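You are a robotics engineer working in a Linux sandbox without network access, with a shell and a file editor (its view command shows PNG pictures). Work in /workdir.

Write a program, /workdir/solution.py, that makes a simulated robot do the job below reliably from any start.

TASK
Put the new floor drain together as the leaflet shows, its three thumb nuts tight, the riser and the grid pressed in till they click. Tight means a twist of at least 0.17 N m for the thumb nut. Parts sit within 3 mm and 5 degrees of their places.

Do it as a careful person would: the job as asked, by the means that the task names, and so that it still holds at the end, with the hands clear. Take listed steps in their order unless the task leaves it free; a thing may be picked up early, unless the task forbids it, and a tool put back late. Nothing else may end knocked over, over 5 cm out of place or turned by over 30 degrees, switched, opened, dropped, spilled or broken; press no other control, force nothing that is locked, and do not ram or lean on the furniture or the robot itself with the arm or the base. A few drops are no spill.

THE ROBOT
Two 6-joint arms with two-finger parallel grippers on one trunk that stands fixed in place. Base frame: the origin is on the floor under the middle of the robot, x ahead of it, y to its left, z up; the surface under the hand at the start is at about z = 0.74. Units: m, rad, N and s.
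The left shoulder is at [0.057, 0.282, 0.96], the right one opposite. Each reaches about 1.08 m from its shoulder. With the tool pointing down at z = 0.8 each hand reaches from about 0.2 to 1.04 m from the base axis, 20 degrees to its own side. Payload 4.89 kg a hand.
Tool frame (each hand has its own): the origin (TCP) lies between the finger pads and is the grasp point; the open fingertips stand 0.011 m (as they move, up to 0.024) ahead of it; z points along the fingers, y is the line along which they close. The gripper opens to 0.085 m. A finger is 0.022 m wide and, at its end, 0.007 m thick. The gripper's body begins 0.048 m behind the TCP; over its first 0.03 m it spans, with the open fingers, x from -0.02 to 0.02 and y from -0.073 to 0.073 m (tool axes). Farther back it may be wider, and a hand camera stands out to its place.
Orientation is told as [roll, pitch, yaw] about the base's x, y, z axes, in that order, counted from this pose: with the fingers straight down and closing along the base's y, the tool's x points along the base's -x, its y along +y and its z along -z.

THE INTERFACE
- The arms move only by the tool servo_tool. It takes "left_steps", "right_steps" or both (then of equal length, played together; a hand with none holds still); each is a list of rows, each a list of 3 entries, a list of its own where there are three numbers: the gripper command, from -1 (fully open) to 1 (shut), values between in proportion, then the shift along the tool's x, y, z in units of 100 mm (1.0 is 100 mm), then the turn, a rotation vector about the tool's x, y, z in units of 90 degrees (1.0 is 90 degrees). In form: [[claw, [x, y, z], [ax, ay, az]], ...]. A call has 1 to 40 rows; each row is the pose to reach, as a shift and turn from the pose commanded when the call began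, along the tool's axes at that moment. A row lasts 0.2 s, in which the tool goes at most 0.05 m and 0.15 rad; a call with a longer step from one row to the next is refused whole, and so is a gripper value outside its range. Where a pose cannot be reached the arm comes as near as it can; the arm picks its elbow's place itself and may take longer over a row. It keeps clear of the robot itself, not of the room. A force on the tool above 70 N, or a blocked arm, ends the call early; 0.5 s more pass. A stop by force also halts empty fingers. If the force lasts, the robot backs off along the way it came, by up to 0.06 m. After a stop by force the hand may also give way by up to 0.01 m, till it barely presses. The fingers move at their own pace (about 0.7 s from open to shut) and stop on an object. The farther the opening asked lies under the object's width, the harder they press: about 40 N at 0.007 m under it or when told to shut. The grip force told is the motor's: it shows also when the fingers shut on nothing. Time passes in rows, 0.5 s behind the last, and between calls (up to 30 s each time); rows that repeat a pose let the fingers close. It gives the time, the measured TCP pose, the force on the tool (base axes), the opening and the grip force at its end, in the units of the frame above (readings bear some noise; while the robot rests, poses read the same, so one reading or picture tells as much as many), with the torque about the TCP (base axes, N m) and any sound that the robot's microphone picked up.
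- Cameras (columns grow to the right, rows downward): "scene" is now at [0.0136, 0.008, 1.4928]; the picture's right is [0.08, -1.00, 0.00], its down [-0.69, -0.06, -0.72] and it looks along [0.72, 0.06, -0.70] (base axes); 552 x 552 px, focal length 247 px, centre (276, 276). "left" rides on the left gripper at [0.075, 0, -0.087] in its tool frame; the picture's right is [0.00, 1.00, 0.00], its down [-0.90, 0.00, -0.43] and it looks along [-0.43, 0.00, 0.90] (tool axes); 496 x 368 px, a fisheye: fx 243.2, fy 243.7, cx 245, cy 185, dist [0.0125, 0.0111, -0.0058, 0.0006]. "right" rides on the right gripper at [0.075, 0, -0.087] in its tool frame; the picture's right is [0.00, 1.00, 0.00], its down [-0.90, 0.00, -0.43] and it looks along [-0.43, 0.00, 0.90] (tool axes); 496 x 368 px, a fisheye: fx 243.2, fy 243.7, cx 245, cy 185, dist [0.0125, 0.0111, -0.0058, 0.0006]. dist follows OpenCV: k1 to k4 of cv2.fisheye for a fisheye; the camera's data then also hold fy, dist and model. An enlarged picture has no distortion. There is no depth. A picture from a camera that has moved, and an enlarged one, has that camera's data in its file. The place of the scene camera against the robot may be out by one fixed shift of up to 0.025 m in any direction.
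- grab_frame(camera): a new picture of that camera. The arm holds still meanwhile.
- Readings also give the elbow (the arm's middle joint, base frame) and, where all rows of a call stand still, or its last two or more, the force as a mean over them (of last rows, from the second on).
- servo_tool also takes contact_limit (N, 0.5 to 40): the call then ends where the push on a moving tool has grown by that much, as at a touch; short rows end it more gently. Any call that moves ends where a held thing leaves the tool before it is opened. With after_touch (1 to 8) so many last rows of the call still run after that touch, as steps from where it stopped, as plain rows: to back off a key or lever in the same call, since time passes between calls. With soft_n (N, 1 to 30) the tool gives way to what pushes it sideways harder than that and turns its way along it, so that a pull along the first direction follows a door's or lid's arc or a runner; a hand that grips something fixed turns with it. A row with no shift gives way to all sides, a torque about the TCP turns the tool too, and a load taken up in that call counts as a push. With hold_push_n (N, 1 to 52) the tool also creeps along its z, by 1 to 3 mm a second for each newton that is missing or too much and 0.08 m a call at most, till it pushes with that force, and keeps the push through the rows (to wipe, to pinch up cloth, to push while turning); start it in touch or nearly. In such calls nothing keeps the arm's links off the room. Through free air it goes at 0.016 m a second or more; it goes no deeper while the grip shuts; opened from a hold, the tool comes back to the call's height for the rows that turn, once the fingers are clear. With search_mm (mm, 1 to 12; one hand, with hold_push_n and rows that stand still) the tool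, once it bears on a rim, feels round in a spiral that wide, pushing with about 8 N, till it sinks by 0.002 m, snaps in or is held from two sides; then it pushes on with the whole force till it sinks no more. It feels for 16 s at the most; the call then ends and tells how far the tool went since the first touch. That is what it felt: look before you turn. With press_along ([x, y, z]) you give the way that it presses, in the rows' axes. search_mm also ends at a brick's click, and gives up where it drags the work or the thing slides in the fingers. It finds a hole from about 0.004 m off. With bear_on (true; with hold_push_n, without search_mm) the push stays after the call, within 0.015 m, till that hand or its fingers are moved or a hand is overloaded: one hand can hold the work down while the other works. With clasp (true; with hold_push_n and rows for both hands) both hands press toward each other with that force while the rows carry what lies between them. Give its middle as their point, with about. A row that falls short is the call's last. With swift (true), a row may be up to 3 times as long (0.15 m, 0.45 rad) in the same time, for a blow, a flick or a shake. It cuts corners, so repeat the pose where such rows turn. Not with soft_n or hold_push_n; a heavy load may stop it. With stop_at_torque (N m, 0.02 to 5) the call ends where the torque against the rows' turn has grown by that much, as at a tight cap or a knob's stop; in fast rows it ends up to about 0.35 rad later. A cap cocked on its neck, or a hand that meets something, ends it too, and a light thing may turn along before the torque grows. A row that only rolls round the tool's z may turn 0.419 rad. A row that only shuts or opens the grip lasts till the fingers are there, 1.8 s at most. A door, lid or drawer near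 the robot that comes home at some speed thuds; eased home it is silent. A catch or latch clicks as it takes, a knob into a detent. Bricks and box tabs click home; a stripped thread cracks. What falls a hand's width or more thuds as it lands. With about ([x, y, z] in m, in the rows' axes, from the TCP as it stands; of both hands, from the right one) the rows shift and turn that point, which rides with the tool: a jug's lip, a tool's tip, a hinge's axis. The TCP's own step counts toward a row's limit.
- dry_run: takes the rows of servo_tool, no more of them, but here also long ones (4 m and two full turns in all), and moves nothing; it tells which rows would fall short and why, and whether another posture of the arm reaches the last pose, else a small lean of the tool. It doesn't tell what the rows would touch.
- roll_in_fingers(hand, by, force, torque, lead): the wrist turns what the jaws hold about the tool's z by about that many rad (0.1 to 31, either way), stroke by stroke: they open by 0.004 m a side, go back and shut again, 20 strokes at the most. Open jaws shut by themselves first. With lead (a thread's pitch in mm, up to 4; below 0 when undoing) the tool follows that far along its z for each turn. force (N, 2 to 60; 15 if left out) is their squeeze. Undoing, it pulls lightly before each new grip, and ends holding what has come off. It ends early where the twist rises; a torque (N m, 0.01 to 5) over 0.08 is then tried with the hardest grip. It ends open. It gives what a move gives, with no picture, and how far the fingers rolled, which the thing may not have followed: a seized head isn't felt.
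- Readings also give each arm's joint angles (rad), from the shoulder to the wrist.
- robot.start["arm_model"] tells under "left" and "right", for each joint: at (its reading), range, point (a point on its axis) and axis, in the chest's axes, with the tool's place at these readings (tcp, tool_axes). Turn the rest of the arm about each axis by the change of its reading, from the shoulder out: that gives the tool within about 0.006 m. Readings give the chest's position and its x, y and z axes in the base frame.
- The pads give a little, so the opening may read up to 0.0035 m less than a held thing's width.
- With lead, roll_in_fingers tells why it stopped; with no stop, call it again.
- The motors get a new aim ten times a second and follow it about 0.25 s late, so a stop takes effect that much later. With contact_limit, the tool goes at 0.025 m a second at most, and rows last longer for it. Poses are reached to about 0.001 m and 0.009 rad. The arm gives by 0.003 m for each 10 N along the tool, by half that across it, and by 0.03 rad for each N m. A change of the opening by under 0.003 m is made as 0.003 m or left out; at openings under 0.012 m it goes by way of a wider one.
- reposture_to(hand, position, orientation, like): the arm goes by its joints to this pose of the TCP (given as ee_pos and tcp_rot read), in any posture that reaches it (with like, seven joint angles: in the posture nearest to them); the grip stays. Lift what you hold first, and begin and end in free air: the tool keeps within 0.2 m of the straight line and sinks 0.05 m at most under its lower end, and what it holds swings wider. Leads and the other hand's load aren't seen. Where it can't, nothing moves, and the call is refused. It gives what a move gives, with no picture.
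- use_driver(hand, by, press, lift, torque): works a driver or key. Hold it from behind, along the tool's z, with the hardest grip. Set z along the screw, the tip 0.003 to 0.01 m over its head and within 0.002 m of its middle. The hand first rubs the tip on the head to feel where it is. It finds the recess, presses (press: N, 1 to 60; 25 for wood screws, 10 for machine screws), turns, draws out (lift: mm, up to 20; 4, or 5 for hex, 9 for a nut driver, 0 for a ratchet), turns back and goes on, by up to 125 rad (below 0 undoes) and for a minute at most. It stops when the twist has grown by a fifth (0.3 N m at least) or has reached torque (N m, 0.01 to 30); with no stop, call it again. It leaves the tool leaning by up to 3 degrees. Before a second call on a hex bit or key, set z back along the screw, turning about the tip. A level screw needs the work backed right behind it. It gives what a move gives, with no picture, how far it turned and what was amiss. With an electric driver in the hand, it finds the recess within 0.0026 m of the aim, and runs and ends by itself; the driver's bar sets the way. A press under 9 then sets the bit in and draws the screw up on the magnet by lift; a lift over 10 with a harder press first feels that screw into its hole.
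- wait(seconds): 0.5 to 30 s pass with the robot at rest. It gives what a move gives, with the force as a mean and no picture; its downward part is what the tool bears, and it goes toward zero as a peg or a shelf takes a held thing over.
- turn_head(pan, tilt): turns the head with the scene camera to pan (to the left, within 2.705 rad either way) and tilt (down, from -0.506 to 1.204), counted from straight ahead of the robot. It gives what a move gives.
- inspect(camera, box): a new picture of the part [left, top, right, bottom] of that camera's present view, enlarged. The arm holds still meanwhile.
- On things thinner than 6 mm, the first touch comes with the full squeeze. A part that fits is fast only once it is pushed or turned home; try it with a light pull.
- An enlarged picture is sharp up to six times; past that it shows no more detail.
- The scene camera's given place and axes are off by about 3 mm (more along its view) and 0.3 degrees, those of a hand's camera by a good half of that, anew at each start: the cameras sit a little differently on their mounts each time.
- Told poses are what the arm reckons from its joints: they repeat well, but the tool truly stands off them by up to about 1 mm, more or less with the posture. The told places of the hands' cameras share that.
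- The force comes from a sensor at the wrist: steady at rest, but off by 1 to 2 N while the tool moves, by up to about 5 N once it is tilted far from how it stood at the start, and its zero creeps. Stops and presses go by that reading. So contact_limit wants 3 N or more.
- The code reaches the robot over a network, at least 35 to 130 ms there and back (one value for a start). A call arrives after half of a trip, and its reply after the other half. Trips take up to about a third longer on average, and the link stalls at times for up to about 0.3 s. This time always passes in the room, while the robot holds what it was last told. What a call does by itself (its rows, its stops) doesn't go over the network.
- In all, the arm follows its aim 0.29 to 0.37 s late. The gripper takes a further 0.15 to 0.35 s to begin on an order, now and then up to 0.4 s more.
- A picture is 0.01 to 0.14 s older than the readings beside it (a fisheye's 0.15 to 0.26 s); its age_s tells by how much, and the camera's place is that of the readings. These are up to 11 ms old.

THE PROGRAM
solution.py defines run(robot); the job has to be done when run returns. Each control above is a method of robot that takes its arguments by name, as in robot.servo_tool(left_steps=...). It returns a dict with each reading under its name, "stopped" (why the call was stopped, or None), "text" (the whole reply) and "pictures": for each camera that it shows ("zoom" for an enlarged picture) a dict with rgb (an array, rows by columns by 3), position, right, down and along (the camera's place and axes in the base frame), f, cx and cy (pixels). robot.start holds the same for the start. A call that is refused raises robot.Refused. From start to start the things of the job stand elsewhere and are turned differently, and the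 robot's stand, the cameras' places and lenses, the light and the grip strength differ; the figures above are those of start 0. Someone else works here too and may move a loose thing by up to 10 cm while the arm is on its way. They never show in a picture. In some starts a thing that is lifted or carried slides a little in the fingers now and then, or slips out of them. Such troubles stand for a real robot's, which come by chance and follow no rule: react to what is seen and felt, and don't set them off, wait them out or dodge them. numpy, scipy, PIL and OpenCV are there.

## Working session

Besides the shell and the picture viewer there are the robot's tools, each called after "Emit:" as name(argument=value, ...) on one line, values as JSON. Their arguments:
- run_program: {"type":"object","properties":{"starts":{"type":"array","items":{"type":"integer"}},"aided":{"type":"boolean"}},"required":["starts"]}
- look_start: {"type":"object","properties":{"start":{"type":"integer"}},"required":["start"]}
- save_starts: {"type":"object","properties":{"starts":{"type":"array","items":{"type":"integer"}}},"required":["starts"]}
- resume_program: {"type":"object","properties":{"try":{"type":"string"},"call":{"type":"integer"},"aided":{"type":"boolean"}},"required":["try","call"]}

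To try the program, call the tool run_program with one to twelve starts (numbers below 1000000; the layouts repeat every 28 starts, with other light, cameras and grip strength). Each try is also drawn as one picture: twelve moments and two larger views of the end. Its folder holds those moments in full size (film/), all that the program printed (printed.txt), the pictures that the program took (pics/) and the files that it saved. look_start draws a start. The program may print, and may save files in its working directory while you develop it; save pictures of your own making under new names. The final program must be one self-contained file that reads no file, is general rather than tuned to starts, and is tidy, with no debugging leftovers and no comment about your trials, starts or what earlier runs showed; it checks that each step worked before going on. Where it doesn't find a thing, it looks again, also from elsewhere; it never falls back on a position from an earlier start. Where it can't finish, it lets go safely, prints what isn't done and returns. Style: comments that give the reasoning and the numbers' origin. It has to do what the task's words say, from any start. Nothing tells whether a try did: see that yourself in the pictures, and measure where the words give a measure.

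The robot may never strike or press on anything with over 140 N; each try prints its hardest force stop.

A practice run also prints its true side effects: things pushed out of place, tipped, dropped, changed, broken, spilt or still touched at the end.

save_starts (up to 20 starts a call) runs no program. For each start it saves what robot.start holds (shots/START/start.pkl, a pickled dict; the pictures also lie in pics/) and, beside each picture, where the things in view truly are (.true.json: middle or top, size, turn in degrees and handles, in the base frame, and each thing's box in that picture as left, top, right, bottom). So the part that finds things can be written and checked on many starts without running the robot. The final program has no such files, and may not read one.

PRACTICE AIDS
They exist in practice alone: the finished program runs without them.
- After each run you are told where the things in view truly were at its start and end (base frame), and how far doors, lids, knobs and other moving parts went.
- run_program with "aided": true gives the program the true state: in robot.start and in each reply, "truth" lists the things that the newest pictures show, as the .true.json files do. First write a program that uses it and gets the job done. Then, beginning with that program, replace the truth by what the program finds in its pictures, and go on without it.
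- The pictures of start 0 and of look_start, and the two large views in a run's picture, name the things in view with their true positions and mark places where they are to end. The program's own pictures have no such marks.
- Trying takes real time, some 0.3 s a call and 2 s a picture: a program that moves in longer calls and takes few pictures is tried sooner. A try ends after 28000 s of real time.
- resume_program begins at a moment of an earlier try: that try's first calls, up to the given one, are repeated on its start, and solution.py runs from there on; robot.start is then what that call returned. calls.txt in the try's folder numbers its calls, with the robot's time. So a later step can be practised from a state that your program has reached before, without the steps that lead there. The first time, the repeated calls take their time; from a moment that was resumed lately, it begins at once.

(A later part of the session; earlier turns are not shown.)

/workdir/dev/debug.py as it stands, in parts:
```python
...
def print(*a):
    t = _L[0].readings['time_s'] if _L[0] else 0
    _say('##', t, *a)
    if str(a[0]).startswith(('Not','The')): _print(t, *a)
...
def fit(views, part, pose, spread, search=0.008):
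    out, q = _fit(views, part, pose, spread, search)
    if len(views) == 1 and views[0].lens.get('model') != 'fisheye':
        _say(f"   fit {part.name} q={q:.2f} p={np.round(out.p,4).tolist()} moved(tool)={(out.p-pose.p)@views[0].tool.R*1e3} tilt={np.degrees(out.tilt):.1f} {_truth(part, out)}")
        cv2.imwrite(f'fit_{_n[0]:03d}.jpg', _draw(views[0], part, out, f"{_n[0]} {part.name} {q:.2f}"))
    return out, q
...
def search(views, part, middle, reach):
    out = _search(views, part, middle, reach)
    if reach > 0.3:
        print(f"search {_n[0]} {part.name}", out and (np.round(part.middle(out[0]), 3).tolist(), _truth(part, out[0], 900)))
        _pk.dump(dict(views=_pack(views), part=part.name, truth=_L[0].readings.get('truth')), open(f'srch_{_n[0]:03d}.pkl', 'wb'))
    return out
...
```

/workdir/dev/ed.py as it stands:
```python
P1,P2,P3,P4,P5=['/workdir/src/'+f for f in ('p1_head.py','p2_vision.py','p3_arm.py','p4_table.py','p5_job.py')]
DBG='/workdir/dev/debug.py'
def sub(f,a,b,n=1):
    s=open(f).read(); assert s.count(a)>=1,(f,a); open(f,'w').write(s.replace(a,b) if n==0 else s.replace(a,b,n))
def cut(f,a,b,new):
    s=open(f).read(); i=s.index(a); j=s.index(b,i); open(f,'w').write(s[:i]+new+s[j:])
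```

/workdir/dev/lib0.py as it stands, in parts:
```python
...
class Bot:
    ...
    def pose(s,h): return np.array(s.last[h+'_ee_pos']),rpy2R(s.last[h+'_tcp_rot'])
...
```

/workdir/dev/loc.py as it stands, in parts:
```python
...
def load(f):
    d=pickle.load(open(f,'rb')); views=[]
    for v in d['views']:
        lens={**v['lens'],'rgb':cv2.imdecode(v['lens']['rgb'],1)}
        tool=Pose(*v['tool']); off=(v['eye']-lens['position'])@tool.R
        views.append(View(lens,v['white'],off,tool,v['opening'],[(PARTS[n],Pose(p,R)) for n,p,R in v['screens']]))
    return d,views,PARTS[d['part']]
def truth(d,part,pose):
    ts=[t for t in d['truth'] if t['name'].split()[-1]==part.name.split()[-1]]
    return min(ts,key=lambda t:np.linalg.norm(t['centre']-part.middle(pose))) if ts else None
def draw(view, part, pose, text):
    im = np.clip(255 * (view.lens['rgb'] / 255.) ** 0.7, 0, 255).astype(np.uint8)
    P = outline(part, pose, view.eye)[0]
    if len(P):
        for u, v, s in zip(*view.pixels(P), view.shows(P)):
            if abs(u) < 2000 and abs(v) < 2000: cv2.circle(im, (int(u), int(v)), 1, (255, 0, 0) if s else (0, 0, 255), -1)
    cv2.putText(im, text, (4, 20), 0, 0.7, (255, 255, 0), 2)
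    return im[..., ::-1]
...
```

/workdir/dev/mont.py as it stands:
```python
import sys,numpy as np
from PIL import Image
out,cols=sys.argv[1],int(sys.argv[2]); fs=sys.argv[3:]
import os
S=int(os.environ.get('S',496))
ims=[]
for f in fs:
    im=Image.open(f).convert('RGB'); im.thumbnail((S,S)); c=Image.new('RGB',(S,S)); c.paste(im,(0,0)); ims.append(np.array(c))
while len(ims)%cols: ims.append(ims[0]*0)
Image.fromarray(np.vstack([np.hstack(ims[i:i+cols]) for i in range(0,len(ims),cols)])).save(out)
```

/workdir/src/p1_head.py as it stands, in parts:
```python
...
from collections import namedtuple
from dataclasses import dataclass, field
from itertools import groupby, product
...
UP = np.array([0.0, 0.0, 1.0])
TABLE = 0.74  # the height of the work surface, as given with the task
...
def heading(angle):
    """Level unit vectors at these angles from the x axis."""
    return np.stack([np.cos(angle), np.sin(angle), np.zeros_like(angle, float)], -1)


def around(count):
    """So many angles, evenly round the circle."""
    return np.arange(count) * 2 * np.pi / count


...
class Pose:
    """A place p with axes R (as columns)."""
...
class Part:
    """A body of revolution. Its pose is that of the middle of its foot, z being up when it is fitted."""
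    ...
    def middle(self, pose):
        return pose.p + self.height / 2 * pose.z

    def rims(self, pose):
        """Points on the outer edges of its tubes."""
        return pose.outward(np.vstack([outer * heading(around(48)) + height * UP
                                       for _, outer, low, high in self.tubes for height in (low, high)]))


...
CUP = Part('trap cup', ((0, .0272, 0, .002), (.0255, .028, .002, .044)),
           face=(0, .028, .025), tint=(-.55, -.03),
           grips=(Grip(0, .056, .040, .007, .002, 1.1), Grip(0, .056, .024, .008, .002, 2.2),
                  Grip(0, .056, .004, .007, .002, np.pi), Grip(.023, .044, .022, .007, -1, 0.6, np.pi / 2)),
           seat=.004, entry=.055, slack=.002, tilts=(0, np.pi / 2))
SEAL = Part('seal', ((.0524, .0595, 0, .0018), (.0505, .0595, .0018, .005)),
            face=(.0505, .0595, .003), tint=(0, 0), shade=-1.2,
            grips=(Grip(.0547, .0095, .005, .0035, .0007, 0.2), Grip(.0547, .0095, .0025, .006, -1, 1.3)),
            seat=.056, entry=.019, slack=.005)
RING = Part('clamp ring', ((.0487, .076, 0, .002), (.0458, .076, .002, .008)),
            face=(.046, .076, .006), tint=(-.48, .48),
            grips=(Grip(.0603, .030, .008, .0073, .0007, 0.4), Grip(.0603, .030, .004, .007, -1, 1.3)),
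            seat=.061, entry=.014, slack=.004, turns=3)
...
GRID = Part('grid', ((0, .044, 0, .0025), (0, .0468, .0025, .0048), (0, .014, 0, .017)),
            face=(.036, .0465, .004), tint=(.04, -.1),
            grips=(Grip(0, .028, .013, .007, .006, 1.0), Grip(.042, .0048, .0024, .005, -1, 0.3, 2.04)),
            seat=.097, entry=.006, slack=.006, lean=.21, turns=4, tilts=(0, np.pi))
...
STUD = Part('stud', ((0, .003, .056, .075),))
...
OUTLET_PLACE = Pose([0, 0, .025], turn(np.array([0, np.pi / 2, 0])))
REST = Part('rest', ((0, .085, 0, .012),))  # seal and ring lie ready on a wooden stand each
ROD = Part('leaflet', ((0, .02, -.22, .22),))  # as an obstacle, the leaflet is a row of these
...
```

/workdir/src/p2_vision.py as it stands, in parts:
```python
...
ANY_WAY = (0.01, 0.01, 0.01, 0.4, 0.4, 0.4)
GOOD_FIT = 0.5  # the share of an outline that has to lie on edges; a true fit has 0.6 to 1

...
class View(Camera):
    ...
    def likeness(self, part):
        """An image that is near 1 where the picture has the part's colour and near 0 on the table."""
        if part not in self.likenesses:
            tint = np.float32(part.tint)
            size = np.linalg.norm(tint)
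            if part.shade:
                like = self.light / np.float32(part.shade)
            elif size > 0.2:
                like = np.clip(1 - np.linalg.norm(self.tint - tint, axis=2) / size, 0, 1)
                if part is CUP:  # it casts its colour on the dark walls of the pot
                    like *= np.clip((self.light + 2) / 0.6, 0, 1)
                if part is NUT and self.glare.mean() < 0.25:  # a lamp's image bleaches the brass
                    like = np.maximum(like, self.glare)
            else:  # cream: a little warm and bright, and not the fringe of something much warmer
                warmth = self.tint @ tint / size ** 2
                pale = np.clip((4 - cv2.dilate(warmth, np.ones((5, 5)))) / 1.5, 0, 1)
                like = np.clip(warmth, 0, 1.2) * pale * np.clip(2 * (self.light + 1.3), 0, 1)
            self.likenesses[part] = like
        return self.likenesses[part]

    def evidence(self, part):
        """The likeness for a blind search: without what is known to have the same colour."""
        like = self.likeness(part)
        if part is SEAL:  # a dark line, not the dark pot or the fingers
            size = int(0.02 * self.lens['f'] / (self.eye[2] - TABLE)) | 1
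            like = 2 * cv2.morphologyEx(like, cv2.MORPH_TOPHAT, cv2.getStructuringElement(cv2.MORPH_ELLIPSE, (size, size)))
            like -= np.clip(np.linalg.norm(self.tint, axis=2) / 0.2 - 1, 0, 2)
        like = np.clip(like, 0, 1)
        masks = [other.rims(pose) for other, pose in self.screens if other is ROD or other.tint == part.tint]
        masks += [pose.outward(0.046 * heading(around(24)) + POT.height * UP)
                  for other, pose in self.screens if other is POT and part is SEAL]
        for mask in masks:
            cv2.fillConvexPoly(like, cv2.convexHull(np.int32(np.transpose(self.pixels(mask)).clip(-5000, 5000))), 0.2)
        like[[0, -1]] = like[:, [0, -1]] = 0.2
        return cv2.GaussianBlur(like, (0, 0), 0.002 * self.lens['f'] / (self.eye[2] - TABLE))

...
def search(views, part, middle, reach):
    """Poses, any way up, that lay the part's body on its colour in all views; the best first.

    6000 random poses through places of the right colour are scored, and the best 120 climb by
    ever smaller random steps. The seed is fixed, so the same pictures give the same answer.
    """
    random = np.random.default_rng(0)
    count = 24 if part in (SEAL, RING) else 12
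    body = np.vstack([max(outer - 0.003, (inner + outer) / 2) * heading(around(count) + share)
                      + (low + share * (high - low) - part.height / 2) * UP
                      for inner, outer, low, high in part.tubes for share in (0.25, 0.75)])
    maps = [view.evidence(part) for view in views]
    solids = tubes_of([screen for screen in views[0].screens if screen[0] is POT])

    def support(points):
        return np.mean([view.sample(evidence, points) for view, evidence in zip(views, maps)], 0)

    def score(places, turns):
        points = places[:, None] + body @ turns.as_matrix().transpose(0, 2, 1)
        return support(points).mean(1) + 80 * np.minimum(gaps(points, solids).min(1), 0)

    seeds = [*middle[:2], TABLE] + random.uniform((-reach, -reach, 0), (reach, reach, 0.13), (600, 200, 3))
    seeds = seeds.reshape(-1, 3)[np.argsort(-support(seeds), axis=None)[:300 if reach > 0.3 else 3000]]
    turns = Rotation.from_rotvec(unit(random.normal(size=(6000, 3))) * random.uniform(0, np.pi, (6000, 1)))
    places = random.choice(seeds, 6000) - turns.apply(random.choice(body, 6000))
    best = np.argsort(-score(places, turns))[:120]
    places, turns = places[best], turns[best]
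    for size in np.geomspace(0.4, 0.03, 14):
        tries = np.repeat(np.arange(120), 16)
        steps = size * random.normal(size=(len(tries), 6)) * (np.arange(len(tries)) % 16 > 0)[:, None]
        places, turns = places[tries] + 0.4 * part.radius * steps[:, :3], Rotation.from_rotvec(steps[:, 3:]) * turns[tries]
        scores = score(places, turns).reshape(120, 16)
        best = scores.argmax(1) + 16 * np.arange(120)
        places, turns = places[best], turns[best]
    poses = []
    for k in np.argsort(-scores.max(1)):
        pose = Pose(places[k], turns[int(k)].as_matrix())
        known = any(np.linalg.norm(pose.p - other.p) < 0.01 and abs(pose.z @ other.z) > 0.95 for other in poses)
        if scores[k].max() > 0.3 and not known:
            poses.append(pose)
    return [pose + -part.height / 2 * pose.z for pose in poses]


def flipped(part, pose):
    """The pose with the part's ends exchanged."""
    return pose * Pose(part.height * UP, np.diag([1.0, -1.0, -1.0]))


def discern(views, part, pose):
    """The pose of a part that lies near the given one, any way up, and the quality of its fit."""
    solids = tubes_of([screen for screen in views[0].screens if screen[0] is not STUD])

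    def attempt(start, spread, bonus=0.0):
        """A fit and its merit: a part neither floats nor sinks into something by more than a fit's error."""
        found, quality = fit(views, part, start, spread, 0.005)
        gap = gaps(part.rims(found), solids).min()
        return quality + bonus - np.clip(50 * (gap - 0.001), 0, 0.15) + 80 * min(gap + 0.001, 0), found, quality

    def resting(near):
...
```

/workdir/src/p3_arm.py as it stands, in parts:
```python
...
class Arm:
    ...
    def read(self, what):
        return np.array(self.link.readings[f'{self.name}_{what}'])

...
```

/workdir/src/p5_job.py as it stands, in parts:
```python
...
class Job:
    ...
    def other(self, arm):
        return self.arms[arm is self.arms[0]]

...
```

```bash
cd /workdir; grep -n "fit pot\|afresh" runs/025_start12/log.txt | head -10 | cut -c1-150; S=400 python dev/mont.py /tmp/m.jpg 3 runs/025_start12/fit_01[135].jpg $(ls runs/025_start12/fit_0*.jpg | sed -n 4,5p) runs/024_start11/fit_018.jpg; for s in 8 10; do echo == $s; ./sm 025_start$s; done
```

```text
15:   fit pot q=0.91 p=[0.7258, 0.1035, 0.7397] moved(tool)=[-4.7  0.4  0.3] tilt=0.0 err [-0.2 -1.2  0.2] tilt 0 yaw -94.0
17:   fit pot q=0.92 p=[0.7258, 0.1035, 0.7397] moved(tool)=[-0.  0.  0.] tilt=0.0 err [-0.2 -1.2  0.2] tilt 0 yaw -94.0
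20:   fit pot q=0.96 p=[0.7253, 0.1035, 0.7402] moved(tool)=[ 0.5 -0.1 -0.5] tilt=0.0 err [-0.8 -1.2  0.7] tilt 0 yaw -94.0
22:   fit pot q=0.96 p=[0.7253, 0.1035, 0.7402] moved(tool)=[ 0.  0. -0.] tilt=0.0 err [-0.8 -1.2  0.7] tilt 0 yaw -94.0
25:   fit pot q=0.89 p=[0.7252, 0.104, 0.7403] moved(tool)=[ 0.4 -0.2 -0. ] tilt=0.0 err [-0.8 -0.8  0.8] tilt 0 yaw -94.0
27:   fit pot q=0.89 p=[0.7253, 0.104, 0.7403] moved(tool)=[ 0. -0. -0.] tilt=0.0 err [-0.8 -0.8  0.8] tilt 0 yaw -94.0
31:   fit pot q=0.43 p=[0.726, 0.1045, 0.7382] moved(tool)=[0.6 0.7 1.8] tilt=0.0 err [-0.1 -0.2 -1.3] tilt 0 yaw -94.0
34:   fit pot q=0.42 p=[0.7269, 0.1061, 0.7395] moved(tool)=[-0.9 -0.3  0.5] tilt=0.0 err [0.8 1.3 0. ] tilt 0 yaw -94.0
36:## 45.8 Looking afresh: the pot is not where it was.
54:   fit pot q=0.93 p=[0.7255, 0.1037, 0.7395] moved(tool)=[ 0.  -0.   0.5] tilt=0.0 err [-0.5 -1.1 -0. ] tilt 0 yaw -94.0
== 8
  plan l0 0.5/0.5
92 d41 cup q=0.87 [0.860,0.100,0.761] tilt=0.0 err [-0.4 0.5 -0.1] tilt 0  plan l0 0.0/0.0
115 DROP cup near 0.022
153 d75 cup q=0.87 [0.797,-0.090,0.767] tilt=0.0 err [-0.1 0.7 1.6] tilt 0  plan r0 0.0/0.0
169 DROP seal low
207 d105 seal q=0.84 [0.901,-0.307,0.753] tilt=0.0 err [-0.1 0.5 -0.2] tilt 0  plan r0 0.0/0.0 231 gap 2.0
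247 d128 seal q=0.81 [0.797,-0.091,0.799] tilt=1.5 err [-0.1 0.3 -0.8] tilt 1  plan l0 0.0/0.0
273 DROP ring near 0.015
311 d163 ring q=0.82 [0.797,-0.075,0.815] tilt=9.4 err [-0.3 -0.3 -0.1] tilt 9  plan r0 0.1/0.0 332 gap -0.2
350 d183 ring q=0.89 [0.798,-0.090,0.804] tilt=0.0 err [-0.1 0.5 -0.9] tilt 0  plan r0 0.0/0.0
369 DROP nut near 0.106
408 d214 nut q=0.83 [0.691,-0.090,0.747] tilt=0.0 err [-0.1 0.6 -1. ] tilt 0  plan r0 0.0/0.0 428 slide [-1.6 -0.2 -0. ] 0.74  plan r0 0.0/0.0 458 slide [0. 0.1 0. ] 0.72 463 gap 5.0 468 pull 1.9  plan l0 0.0/0.0
499 DROP nut near 0.089
539 d283 nut q=0.85 [0.832,-0.006,0.747] tilt=0.0 err [-0.3 0. -0.2] tilt 0  plan l0 0.2/0.2  plan l0 0.0/0.0 587 slide [-0. -0.3 -0. ] 0.72 591 gap 4.5 597 pull 3.3  plan l0 0.0/0.0  plan r0 0.0/0.0
643 DROP nut low
682 d362 nut q=0.78 [0.778,0.061,0.747] tilt=0.0 err [0.4 0.1 -0.8] tilt 0  plan r0 0.0/0.0 710 slide [-0.1 -0.2 -0. ] 0.72 715 gap 4.5 721 pull 3.6 798 torque 0.28 882 torque 0.28 963 torque 0.27  plan r0 0.0/0.0
993 DROP riser near 0.039
1029 d508 riser q=0.53 [0.802,-0.077,0.860] tilt=172.2 err [4.6 16.1 43.7] tilt 28
1051 d515 riser q=0.35 [0.802,-0.077,0.864] tilt=170.0 err [4.5 17. 47.9] tilt 28
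1051 LA: the riser is not where it was last seen.
1071 search 524 riser ([0.792,-0.078,0.833],'err [-6.2 16.2 16. ] tilt 28')
1094 d532 riser q=0.25 [0.812,-0.089,0.858] tilt=148.0 err [14.9 4.9 41.4] tilt 28
1094 LA: the riser is not where it was last seen.
1113 search 541 riser ([0.802,-0.072,0.826],'err [4.1 22.5 8.7] tilt 28')
1137 d549 riser q=0.30 [0.801,-0.088,0.858] tilt=166.5 err [3.3 5.1 41.5] tilt 28
1137 LA: the riser is not where it was last seen.
1158 search 558 riser ([0.804,-0.071,0.826],'err [6.3 23. 8.7] tilt 28')
1182 d566 riser q=0.15 [0.797,-0.075,0.827] tilt=0.0 err [-0.4 19. 10. ] tilt 28
1182 LA: the riser is not where it was last seen.
1202 search 575 riser ([0.792,-0.077,0.833],'err [-5.9 17. 16.1] tilt 28')
1225 d583 riser q=0.34 [0.786,-0.077,0.857] tilt=140.5 err [-11.6 16.8 40.2] tilt 28
1225 LA: the riser is not where it was last seen.
1244 search 592 riser ([0.803,-0.071,0.827],'err [4.7 22.7 9.5] tilt 28')
1267 d600 riser q=0.22 [0.789,-0.066,0.850] tilt=124.8 err [-9. 27.2 33.8] tilt 28
1267 LA: the riser is not where it was last seen.
1278 Not done
== 10
  plan l0 0.0/0.0  plan l0 0.6/0.6
115 d56 cup q=0.91 [0.740,-0.120,0.762] tilt=0.0 err [0.8 -0.9 0.3] tilt 0  plan r0 0.0/0.0
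130 DROP cup low
168 d84 cup q=0.92 [0.740,-0.120,0.762] tilt=0.0 err [0.8 0.3 0.3] tilt 0  plan r0 0.0/0.0 198 gap 1.0
218 d110 cup q=0.83 [0.834,0.028,0.765] tilt=0.0 err [0.5 0. -0.5] tilt 0  plan r0 0.0/0.0
236 LA: the fingers missed the seal.
272 d137 seal q=0.96 [0.921,-0.202,0.754] tilt=0.0 err [0.1 0.1 0.9] tilt 0  plan r0 0.0/0.0
286 DROP seal low
323 d165 seal q=0.86 [0.920,-0.201,0.754] tilt=0.0 err [0.8 0.1 0.7] tilt 0  plan r0 0.0/0.0 347 gap 0.5
367 d189 seal q=0.72 [0.834,0.028,0.798] tilt=0.0 err [0.1 0.8 0.2] tilt 0  plan l0 0.0/0.0
389 DROP ring near 0.011
427 d223 ring q=0.73 [0.835,0.039,0.817] tilt=0.0 err [-0.5 0.3 -1.1] tilt 0  plan l0 0.0/0.0
476 d248 ring q=0.71 [0.833,0.037,0.818] tilt=0.0 err [-0.1 0.2 -0.6] tilt 0  plan l0 0.0/0.0 499 gap -0.4
516 d269 ring q=0.88 [0.833,0.028,0.804] tilt=0.0 err [0.5 0.6 -1. ] tilt 0  plan l0 0.0/0.0
564 d295 nut q=0.85 [0.695,0.035,0.747] tilt=180.0 err [0.3 0.2 -0.2] tilt 180
586 d303 nut q=0.81 [0.694,0.035,0.746] tilt=180.0 err [-0.1 0.5 -1.6] tilt 180  plan l0 0.9/2.2
635 d324 nut q=0.62 [0.738,-0.101,0.751] tilt=90.0 err [0.5 -0.6 -0.4] tilt 90  plan r0 0.6/0.9
681 d344 nut q=0.86 [0.74,-0.099,0.748] tilt=0.0 err [-0. -0.4 0.4] tilt 0  plan r0 0.0/0.0 704 slide [-0.6 0. 0. ] 0.73 708 gap 5.5 715 pull 2.8  plan r0 0.0/0.0
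750 DROP nut near 0.102
789 d400 nut q=0.87 [0.790,-0.064,0.748] tilt=0.0 err [0.2 -0.1 0.2] tilt 0  plan r0 0.0/0.0 809 slide [0.5 0.3 0. ] 0.71 814 gap 5.6 820 pull 3.3  plan l0 0.0/0.0
887 d448 nut q=0.71 [0.691,0.194,0.747] tilt=0.0 err [-0.3 0.4 -0.7] tilt 0  plan l0 0.0/0.0 910 slide [-0.1 -0.3 0. ] 0.72 915 gap 5.1 922 pull 3.2 1000 torque 0.28 1071 torque 0.26 1144 torque 0.26  plan r0 0.0/0.0
1174 DROP riser near 0.071
1210 d586 riser q=0.21 [0.946,-0.170,0.781] tilt=0.0 err [-14. 23.2 -7. ] tilt 173
1210 LA: the riser is not where it was last seen.
1252 d603 riser q=0.83 [0.961,-0.194,0.788] tilt=173.0 err [1.2 -0.1 0.7] tilt 173  plan r1 1.1/1.9
1294 d622 riser q=0.96 [0.924,-0.399,0.777] tilt=57.1 err [-0.2 -0.1 0.5] tilt 58  plan r0 0.3/0.7
1336 d639 riser q=1.00 [0.921,-0.401,0.782] tilt=0.0 err [-0.1 -0.3 0.3] tilt 0  plan r0 0.0/0.0 1366 gap 2.1
1388 d664 riser q=0.62 [0.834,0.027,0.800] tilt=0.0 err [-0. 0. -0.7] tilt 0
1403 riser pressed -0.1  plan l0 0.0/0.0  plan l0 0.0/0.0
1423 DROP sieve near 0.026
1457 d707 sieve q=0.77 [0.837,0.023,0.849] tilt=19.2 err [0.2 0.1 1.1] tilt 21  plan l0 0.0/0.2 1481 gap -0.1
1496 d727 sieve q=0.72 [0.834,0.026,0.820] tilt=0.0 err [0.5 0.4 0.3] tilt 0  plan r0 0.0/0.0
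1534 DROP grid near 0.008
1572 d769 grid q=0.22 [0.834,0.074,0.852] tilt=56.1 err [0. 41.3 3.9] tilt 11
1572 LA: the grid is not where it was last seen.
1589 search 778 grid []
1606 LA: no loose grid is to be seen.
1618 search 795 grid ([0.83,0.06,0.871],'err [-4.2 27.3 21.9] tilt 11')
1638 d803 grid q=0.22 [0.843,0.057,0.868] tilt=51.2 err [9.5 24.4 19.8] tilt 11
1638 LA: the grid is not where it was last seen.
1654 search 812 grid ([0.822,0.061,0.879],'err [-12.3 27.9 29.7] tilt 11')
1673 d820 grid q=0.14 [0.822,0.065,0.866] tilt=49.9 err [-11.3 32.7 17. ] tilt 11
1673 LA: the grid is not where it was last seen.
1688 search 829 grid []
1705 LA: no loose grid is to be seen.
1718 search 846 grid ([0.832,0.059,0.872],'err [-1.6 25.5 23. ] tilt 11')
1737 d854 grid q=0.25 [0.841,0.058,0.870] tilt=53.4 err [7.3 25.4 21.2] tilt 11
1737 LA: the grid is not where it was last seen.
1743 Not done
```

View /tmp/m.jpg

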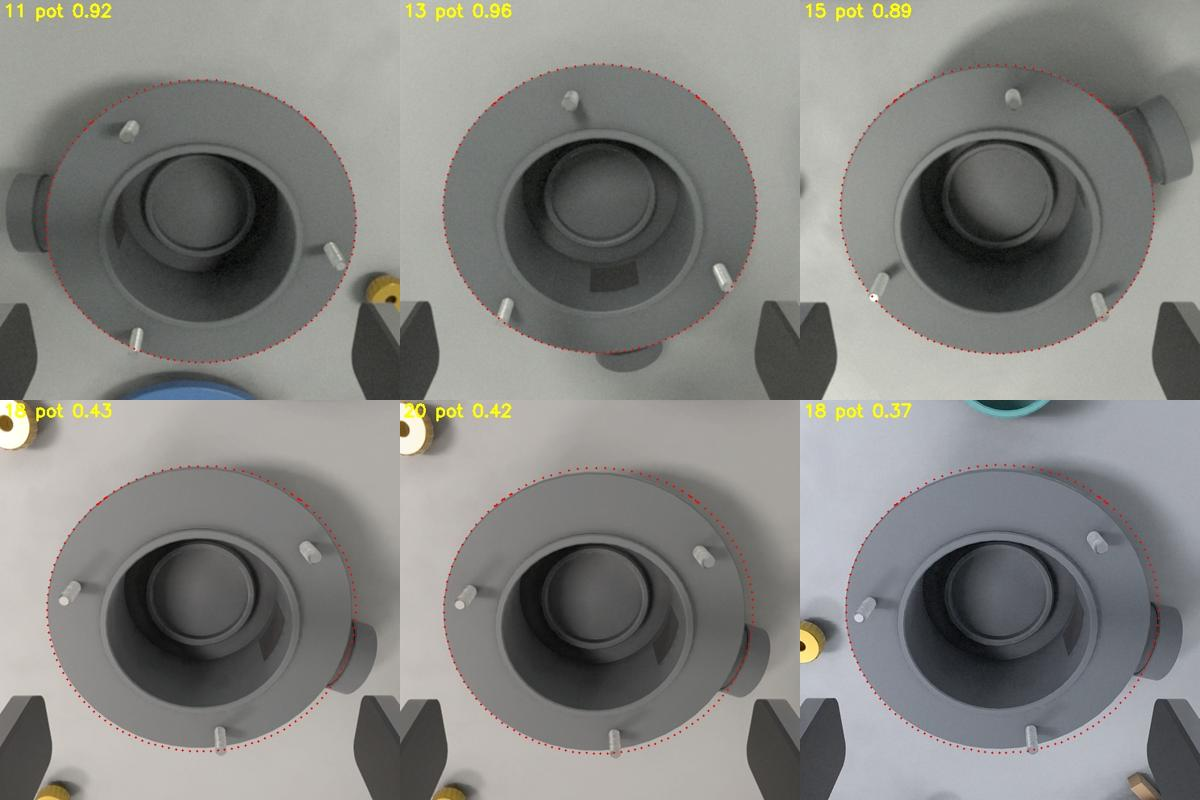

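```bash
cd /workdir; python - <<'E'
import cv2,numpy as np
fs=['runs/025_start8/loc_508.jpg','runs/025_start10/loc_769.jpg']
cv2.imwrite('/tmp/m.jpg',np.vstack([cv2.imread(f) for f in fs]))
E
./sm 025_start7 | tail -32
```

```text
447 DROP ring near 0.133
484 d259 ring q=1.00 [0.800,0.079,0.753] tilt=8.6 err [0.1 -0. -0. ] tilt 7  plan l0 0.1/0.0
530 d283 ring q=1.00 [0.794,0.083,0.753] tilt=8.7 err [-0.3 0.1 0.2] tilt 7  plan l0 0.1/0.0 552 gap -0.4
572 d304 ring q=0.88 [0.801,-0.08,0.804] tilt=0.0 err [0. -0. -0.4] tilt 0  plan r0 0.0/0.0
588 DROP nut low
625 d333 nut q=0.87 [0.722,0.056,0.747] tilt=0.0 err [-0.5 -0.2 -0.1] tilt 0  plan r0 0.0/0.0 651 slide [0. 0.2 0. ] 0.73 656 gap 4.8 661 pull 2.4  plan r0 0.0/0.0
695 DROP nut near 0.096
733 d391 nut q=0.88 [0.737,-0.153,0.747] tilt=0.0 err [0.3 -0.3 -0.4] tilt 0  plan r0 0.0/0.0 752 slide [-0.6 -0.1 -0. ] 0.74 757 gap 5.1 764 pull 1.2  plan r0 0.4/0.4
824 d437 nut q=0.87 [0.759,0.079,0.748] tilt=0.0 err [-0.9 0.5 0.3] tilt 0  plan r0 0.0/0.0
852 DROP nut near 0.062
890 d473 nut q=0.67 [0.766,-0.131,0.816] tilt=0.0 err [-0. -0.2 -0.5] tilt 0  plan r0 0.0/0.0
941 d499 nut q=0.60 [0.764,-0.132,0.816] tilt=0.0 err [1.2 1. -4. ] tilt 52  plan r0 0.0/0.0
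957 LA: the fingers missed the nut.
991 d523 nut q=0.57 [0.764,-0.132,0.820] tilt=90.0 err [-0.1 -0.2 -0.7] tilt 90  plan r0 0.4/1.1
1034 d543 nut q=0.89 [0.7,-0.200,0.748] tilt=0.0 err [0. -0.4 0.2] tilt 0  plan r0 0.0/0.0 1055 slide [-0.3 -0.2 -0. ] 0.74 1060 gap 4.7 1067 pull 2.9 1141 torque 0.28 1217 torque 0.32 1288 torque 0.31  plan r0 0.0/0.0
1315 DROP riser near 0.080
1351 d681 riser q=0.21 [1.0406,-0.127,0.85] tilt=34.5 err [-56.4 30.9 49. ] tilt 113
1351 LA: the riser is not where it was last seen.
1391 d698 riser q=0.87 [1.0968,-0.157,0.802] tilt=113.1 err [-0.2 0.3 1.3] tilt 113  plan r0 1.1/0.9
1410 LA: the fingers met something on their way to the riser.
1444 d721 riser q=0.98 [1.0803,-0.145,0.782] tilt=179.5 err [0.3 -0.2 0.4] tilt 180  plan r1 1.1/2.0
1491 d744 riser q=0.97 [0.682,-0.235,0.777] tilt=57.5 err [-0.5 -0.4 0.4] tilt 58  plan r0 1.0/0.0 1523 gap 1.4
1538 d768 riser q=0.62 [0.799,-0.08,0.800] tilt=0.0 err [0.1 -0. -0.1] tilt 0
1556 riser pressed -1.1  plan l0 0.1/0.1
1578 DROP sieve near 0.040
1614 d811 sieve q=0.86 [0.833,-0.061,0.856] tilt=0.0 err [-0.6 -0. 0.6] tilt 0  plan r0 0.0/0.0 1639 gap -0.3
1655 d832 sieve q=0.67 [0.798,-0.080,0.820] tilt=0.0 err [-0.1 -0.2 0.3] tilt 0  plan r0 0.0/0.0
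1690 DROP grid near 0.068
1724 d873 grid q=1.00 [0.927,-0.103,0.761] tilt=149.8 err [-4.9 2.5 -9.3] tilt 31
1742 d880 grid q=1.00 [0.931,-0.105,0.770] tilt=30.3 err [-0.4 0.3 -0.7] tilt 31  plan r0 0.1/0.6
1805 d910 grid q=1.00 [0.861,0.1,0.748] tilt=0.0 err [-0.3 -0. 0.3] tilt 0  plan l0 0.0/0.0 1829 gap 4.7
1840 The drain is put together.
```

View /tmp/m.jpg

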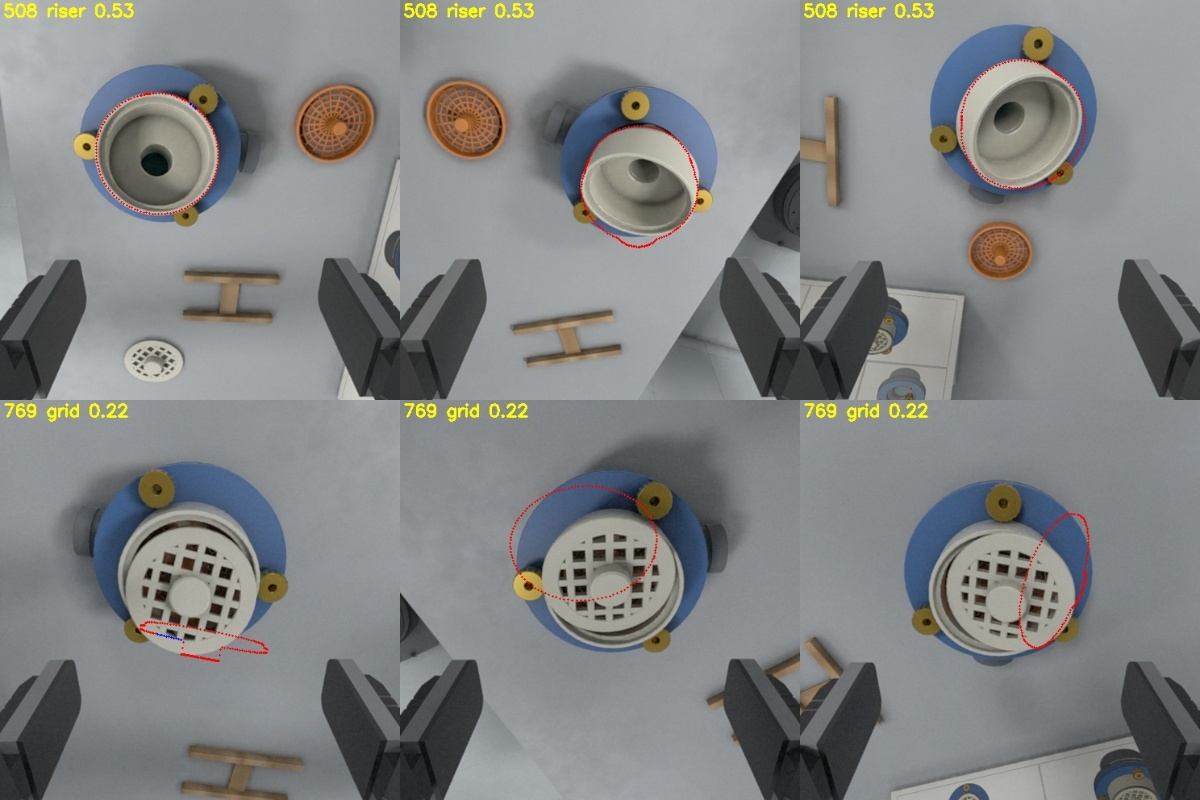

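```bash
cd /workdir; cat > /tmp/e.py <<'E'
exec(open('/workdir/dev/ed.py').read())
sub(P1,"REST = Part(","HOLES = Part('holes', ((.017, .038, 0, .0048),), tint=GRID.tint)  # the open field of the grid\nREST = Part(")
sub(P2,"""        like = np.clip(like, 0, 1)
        masks = [other.rims(pose) for other, pose in self.screens if other is ROD or other.tint == part.tint]
""","""        if part is HOLES:  # dark spots in something cream
            size = int(0.014 * self.lens['f'] / (self.eye[2] - TABLE - GRID.seat)) | 1
            disc = cv2.getStructuringElement(cv2.MORPH_ELLIPSE, (size, size))
            like = np.clip(2 * cv2.morphologyEx(self.light, cv2.MORPH_BLACKHAT, disc) - 0.4, 0, 1) * cv2.morphologyEx(like, cv2.MORPH_CLOSE, disc)
            like = 2.5 * cv2.GaussianBlur(like, (0, 0), size / 5)
        like = np.clip(like, 0, 1)
        masks = [other.rims(pose) for other, pose in self.screens
                 if other is ROD or (other.tint == part.tint and part is not HOLES)]
""")
sub(P2,"""    maps = [view.evidence""","""    halo = np.vstack([radius * heading(around(count)) + ((low + high) / 2 - part.height / 2) * UP
                      for inner, outer, low, high in part.tubes
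                      for radius in (outer + 0.006, inner - 0.006)[:1 + (part in (SEAL, RING, HOLES))]])
    maps = [view.evidence""")
sub(P2,"""        points = places[:, None] + body @ turns.as_matrix().transpose(0, 2, 1)
        return support(points).mean(1) + 80""","""        points, beside = (places[:, None] + probes @ turns.as_matrix().transpose(0, 2, 1) for probes in (body, halo))
        return support(points).mean(1) - HALO * support(beside).mean(1) + 80""")
sub(P2,"GOOD_FIT = ","HALO = 0.6\nGOOD_FIT = ")
sub(P2,"count = 24 if part in (SEAL, RING) else 12","count = 24 if part in (SEAL, RING, HOLES) else 12")
sub(P2,"(reach, reach, 0.13)","(reach, reach, 0.14)")
sub(P2,"scores[k].max() > 0.3 and","scores[k].max() > 0.15 and")
sub(P2,"            poses.append(pose)\n    return [pose + -part.height / 2 * pose.z for pose in poses]","            poses.append(pose); SC.append(scores[k].max())\n    return [pose + -part.height / 2 * pose.z for pose in poses]")
sub(P2,"HALO = 0.6\n","HALO = 0.6\nSC = []\n")
sub(P2,"if screen[0] is not STUD])","if screen[0] not in (STUD, CUP)])")
E
python /tmp/e.py; cat > /tmp/t1.py <<'E'
exec(open('/workdir/dev/loc.py').read().split("if __name__")[0])
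ims=[]
for f in ['025_start10/loc_769','025_start10/loc_803','025_start10/loc_820','025_start10/loc_854','025_start7/loc_873','025_start7/loc_910','025_start7/loc_832','025_start10/loc_664']:
    d,views,part=load(f'/workdir/runs/{f}.pkl'); t=truth(d,GRID,Pose(*d['pose'])); SC.clear()
    ps=search(views,HOLES,GRID.middle(Pose(*d['pose'])),0.08)
    ps=[flipped(HOLES,p) if p.z[2]<0 else p for p in ps]
    print(f,np.round(SC[:3],2).tolist(),[((GRID.middle(p)-t['centre'])*1e3,round(np.degrees(p.tilt))) for p in ps[:2]] if t else '',t and t['tilt'])
    if f[-3:] in ('769','832'): ims.append(np.hstack([cv2.resize(np.uint8(np.clip(v.evidence(HOLES),0,1)*255),(300,300)) for v in views]))
cv2.imwrite('/tmp/m.jpg',np.vstack(ims))
E
python /tmp/t1.py
```

```text
025_start10/loc_769 [0.62, 0.58, 0.57] [(array([ 0.5,  1.3, 11.7]), 37), (array([-7.9, -3. ,  8.8]), 56)] 11
025_start10/loc_803 [0.61, 0.6, 0.59] [(array([1.4, 2.1, 8. ]), 42), (array([-7.6, -0.8,  8.2]), 55)] 11
025_start10/loc_820 [0.62, 0.6, 0.57] [(array([0.2, 2.5, 9.9]), 41), (array([-8.6, -0.8,  9.6]), 57)] 11
025_start10/loc_854 [0.61, 0.6, 0.59] [(array([0.6, 2.7, 9.2]), 42), (array([-8.2, -1. ,  8.9]), 54)] 11
025_start7/loc_873 [0.43, 0.39, 0.36] [(array([ 2.2, -1.3, -0.5]), 47), (array([ 2.5, -2.2, 10.2]), 53)] 31
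025_start7/loc_910 [0.43, 0.4, 0.4] [(array([ 0.8, -1. , 17.9]), 35), (array([ 0.5, -0.1, 14.8]), 28)] 0
025_start7/loc_832 [0.48, 0.44, 0.44] [(array([ 39. , 395.2,  82.5]), 43), (array([ 41.8, 396.5,  91.3]), 24)] 0
025_start10/loc_664 [0.44, 0.42, 0.42] [(array([ 50.3, 396.9,  53.7]), 70), (array([ 51.1, 385.6,  55.2]), 66)] 0
```

View /tmp/m.jpg

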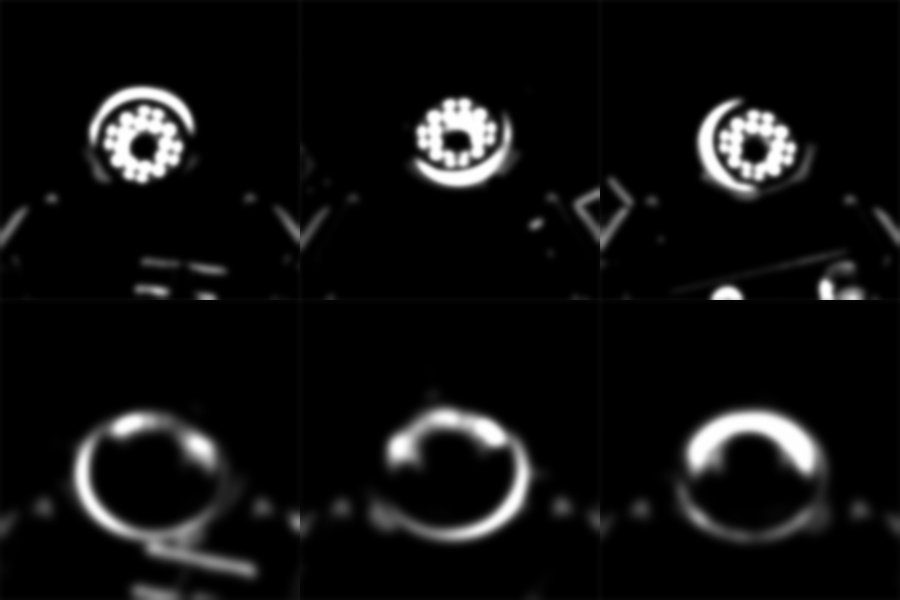

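```bash
cd /workdir; cat > /tmp/e.py <<'E'
exec(open('/workdir/dev/ed.py').read())
sub(P1,"((.017, .038, 0, .0048),), tint","((0, .037, .002, .0028),), tint")
cut(P2,"        if part is HOLES:  # dark","        like = np.clip(like, 0, 1)\n        masks","""        if part is HOLES:
            like = 2.5 * cv2.GaussianBlur(like, (0, 0), 0.003 * self.lens['f'] / (self.eye[2] - TABLE - GRID.seat))
""")
sub(P2,"""            elif size > 0.2:
""","""            elif part is HOLES:  # dark spots in something cream
                disc = cv2.getStructuringElement(cv2.MORPH_ELLIPSE, (int(0.014 * self.lens['f'] / (self.eye[2] - TABLE - GRID.seat)) | 1,) * 2)
                like = np.clip(2 * cv2.morphologyEx(self.light, cv2.MORPH_BLACKHAT, disc) - 0.4, 0, 1)
                like *= cv2.morphologyEx(self.likeness(GRID), cv2.MORPH_CLOSE, disc).clip(0, 1)
            elif size > 0.2:
""")
cut(P2,"    body = np.vstack([max(outer","    maps = [view","""    body = np.vstack([max(outer - 0.003, (inner + outer) / 2) * heading(around(count) + share)
                      + (low + share * (high - low) - part.height / 2) * UP
                      for inner, outer, low, high in part.tubes for share in (0.25, 0.75)])
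    halo = np.vstack([radius * heading(around(count)) + ((low + high) / 2 - part.height / 2) * UP
                      for inner, outer, low, high in part.tubes
                      for radius in (outer + 0.006, inner - 0.006)[:1 + (part in (SEAL, RING))]])
    if part is HOLES:
        body, halo = (np.vstack([r * heading(around(count) + r * 99) for r in radii]) for radii in ((0.022, 0.031), (0.006, 0.042)))
""")
E
python /tmp/e.py; cat > /tmp/t1.py <<'E'
exec(open('/workdir/dev/loc.py').read().split("if __name__")[0])
ims=[]
for f in ['025_start10/loc_769','025_start10/loc_803','025_start10/loc_820','025_start10/loc_854','025_start7/loc_873','025_start7/loc_910','025_start7/loc_832','025_start10/loc_664']:
    d,views,part=load(f'/workdir/runs/{f}.pkl'); t=truth(d,GRID,Pose(*d['pose'])); SC.clear()
    ps=search(views,HOLES,GRID.middle(Pose(*d['pose'])),0.08)
    ps=[flipped(HOLES,p) if p.z[2]<0 else p for p in ps]
    p,q=fit(views,HOLES,ps[0],ANY_WAY,0.004)
    print(f,np.round(SC[:3],2).tolist(),[((GRID.middle(p)-t['centre'])*1e3,round(np.degrees(p.tilt))) for p in (ps[0],p)] if t else '',t and t['tilt'],round(q,2))
    if f[-3:] in ('769',): ims.append(np.hstack([cv2.resize(draw(v,HOLES,p,'')[100:500,100:500],(400,400)) for v in views]))
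cv2.imwrite('/tmp/m.jpg',np.vstack(ims))
E
python /tmp/t1.py
```

```text
025_start10/loc_769 [0.75, 0.69, 0.68] [(array([-0. , -0.8,  4.1]), 17), (array([ 1.2, -1.7, -2.7]), 19)] 11 0.28
025_start10/loc_803 [0.73, 0.71, 0.68] [(array([-0.7, -2. ,  5.4]), 21), (array([ 1.5, -2.4, -1.4]), 16)] 11 0.28
025_start10/loc_820 [0.73, 0.7, 0.68] [(array([-0.9, -1.5,  5.1]), 20), (array([ 1.6, -1.8, -1.5]), 17)] 11 0.26
025_start10/loc_854 [0.73, 0.71, 0.68] [(array([-1.3, -1.9,  5.4]), 21), (array([ 1. , -1.9, -1.6]), 18)] 11 0.27
025_start7/loc_873 [0.51, 0.46, 0.41] [(array([ 1.2, -2.4,  4.4]), 34), (array([ 1.5, -2.1, -0.8]), 36)] 31 0.36
025_start7/loc_910 [0.73, 0.73] [(array([-0.5, -0.7,  6.5]), 9), (array([ 1.8, -2.4, -2. ]), 12)] 0 0.24
025_start7/loc_832 [0.39, 0.38, 0.36] [(array([ 30.7, 386.9,  93. ]), 87), (array([ 32.6, 382.8,  90.2]), 88)] 0 0.11
025_start10/loc_664 [0.47, 0.45, 0.45] [(array([ 48.3, 394.9,  60.7]), 53), (array([ 51.9, 391. ,  55.2]), 50)] 0 0.21
```

```bash
cd /workdir; cat > /tmp/e.py <<'E'
exec(open('/workdir/dev/ed.py').read())
sub(P1,"HOLES = Part('holes', ((0, .037, .002, .0028),), tint=GRID.tint)  # the open field of the grid\n",
"""# On the riser, which has its colour, the grid is told by its holes and measured by its light and shade.
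HOLES = Part('holes', ((.018, .035, 0, .0048),), tint=GRID.tint)
GRID_ON_RISER = replace(GRID, shade=0.35)
""")
sub(P1,"import dataclass, field","import dataclass, field, replace")
E
python /tmp/e.py; cat > /tmp/t1.py <<'E'
exec(open('/workdir/dev/loc.py').read().split("if __name__")[0])
ims=[]
for f in ['025_start10/loc_769','025_start10/loc_803','025_start10/loc_820','025_start10/loc_854','025_start7/loc_832']:
    d,views,part=load(f'/workdir/runs/{f}.pkl'); t=truth(d,GRID,Pose(*d['pose'])); SC.clear()
    ps=search(views,HOLES,GRID.middle(Pose(*d['pose'])),0.08)
    ps=[flipped(HOLES,p) if p.z[2]<0 else p for p in ps]
    for v in views: v.is_grey=lambda *a: True
    p,q=fit(views,GRID_ON_RISER,ps[0],ANY_WAY,0.004)
    print(f,np.round(SC[:3],2).tolist(),[((GRID.middle(p)-t['centre'])*1e3,round(np.degrees(p.tilt))) for p in (ps[0],p)] if t else '',t and t['tilt'],round(q,2))
E
python /tmp/t1.py
```

```text
025_start10/loc_769 [0.75, 0.7, 0.69] [(array([-0.2, -0.7,  3.2]), 18), (array([ 0.7,  0.9, -0.5]), 11)] 11 0.86
025_start10/loc_803 [0.73, 0.71, 0.68] [(array([-0.9, -1.8,  4.2]), 20), (array([ 0.9,  0.6, -0.9]), 11)] 11 0.83
025_start10/loc_820 [0.73, 0.7, 0.68] [(array([-0.8, -1.6,  4. ]), 21), (array([0.8, 0.5, 0. ]), 12)] 11 0.8
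025_start10/loc_854 [0.73, 0.71, 0.68] [(array([-1.2, -1.1,  4.5]), 20), (array([ 0.7,  0.9, -0.2]), 11)] 11 0.81
025_start7/loc_832 [0.39, 0.38, 0.36] [(array([ 29.5, 386.9,  92.2]), 84), (array([ 31.4, 384.1,  95.2]), 82)] 0 0.33
```

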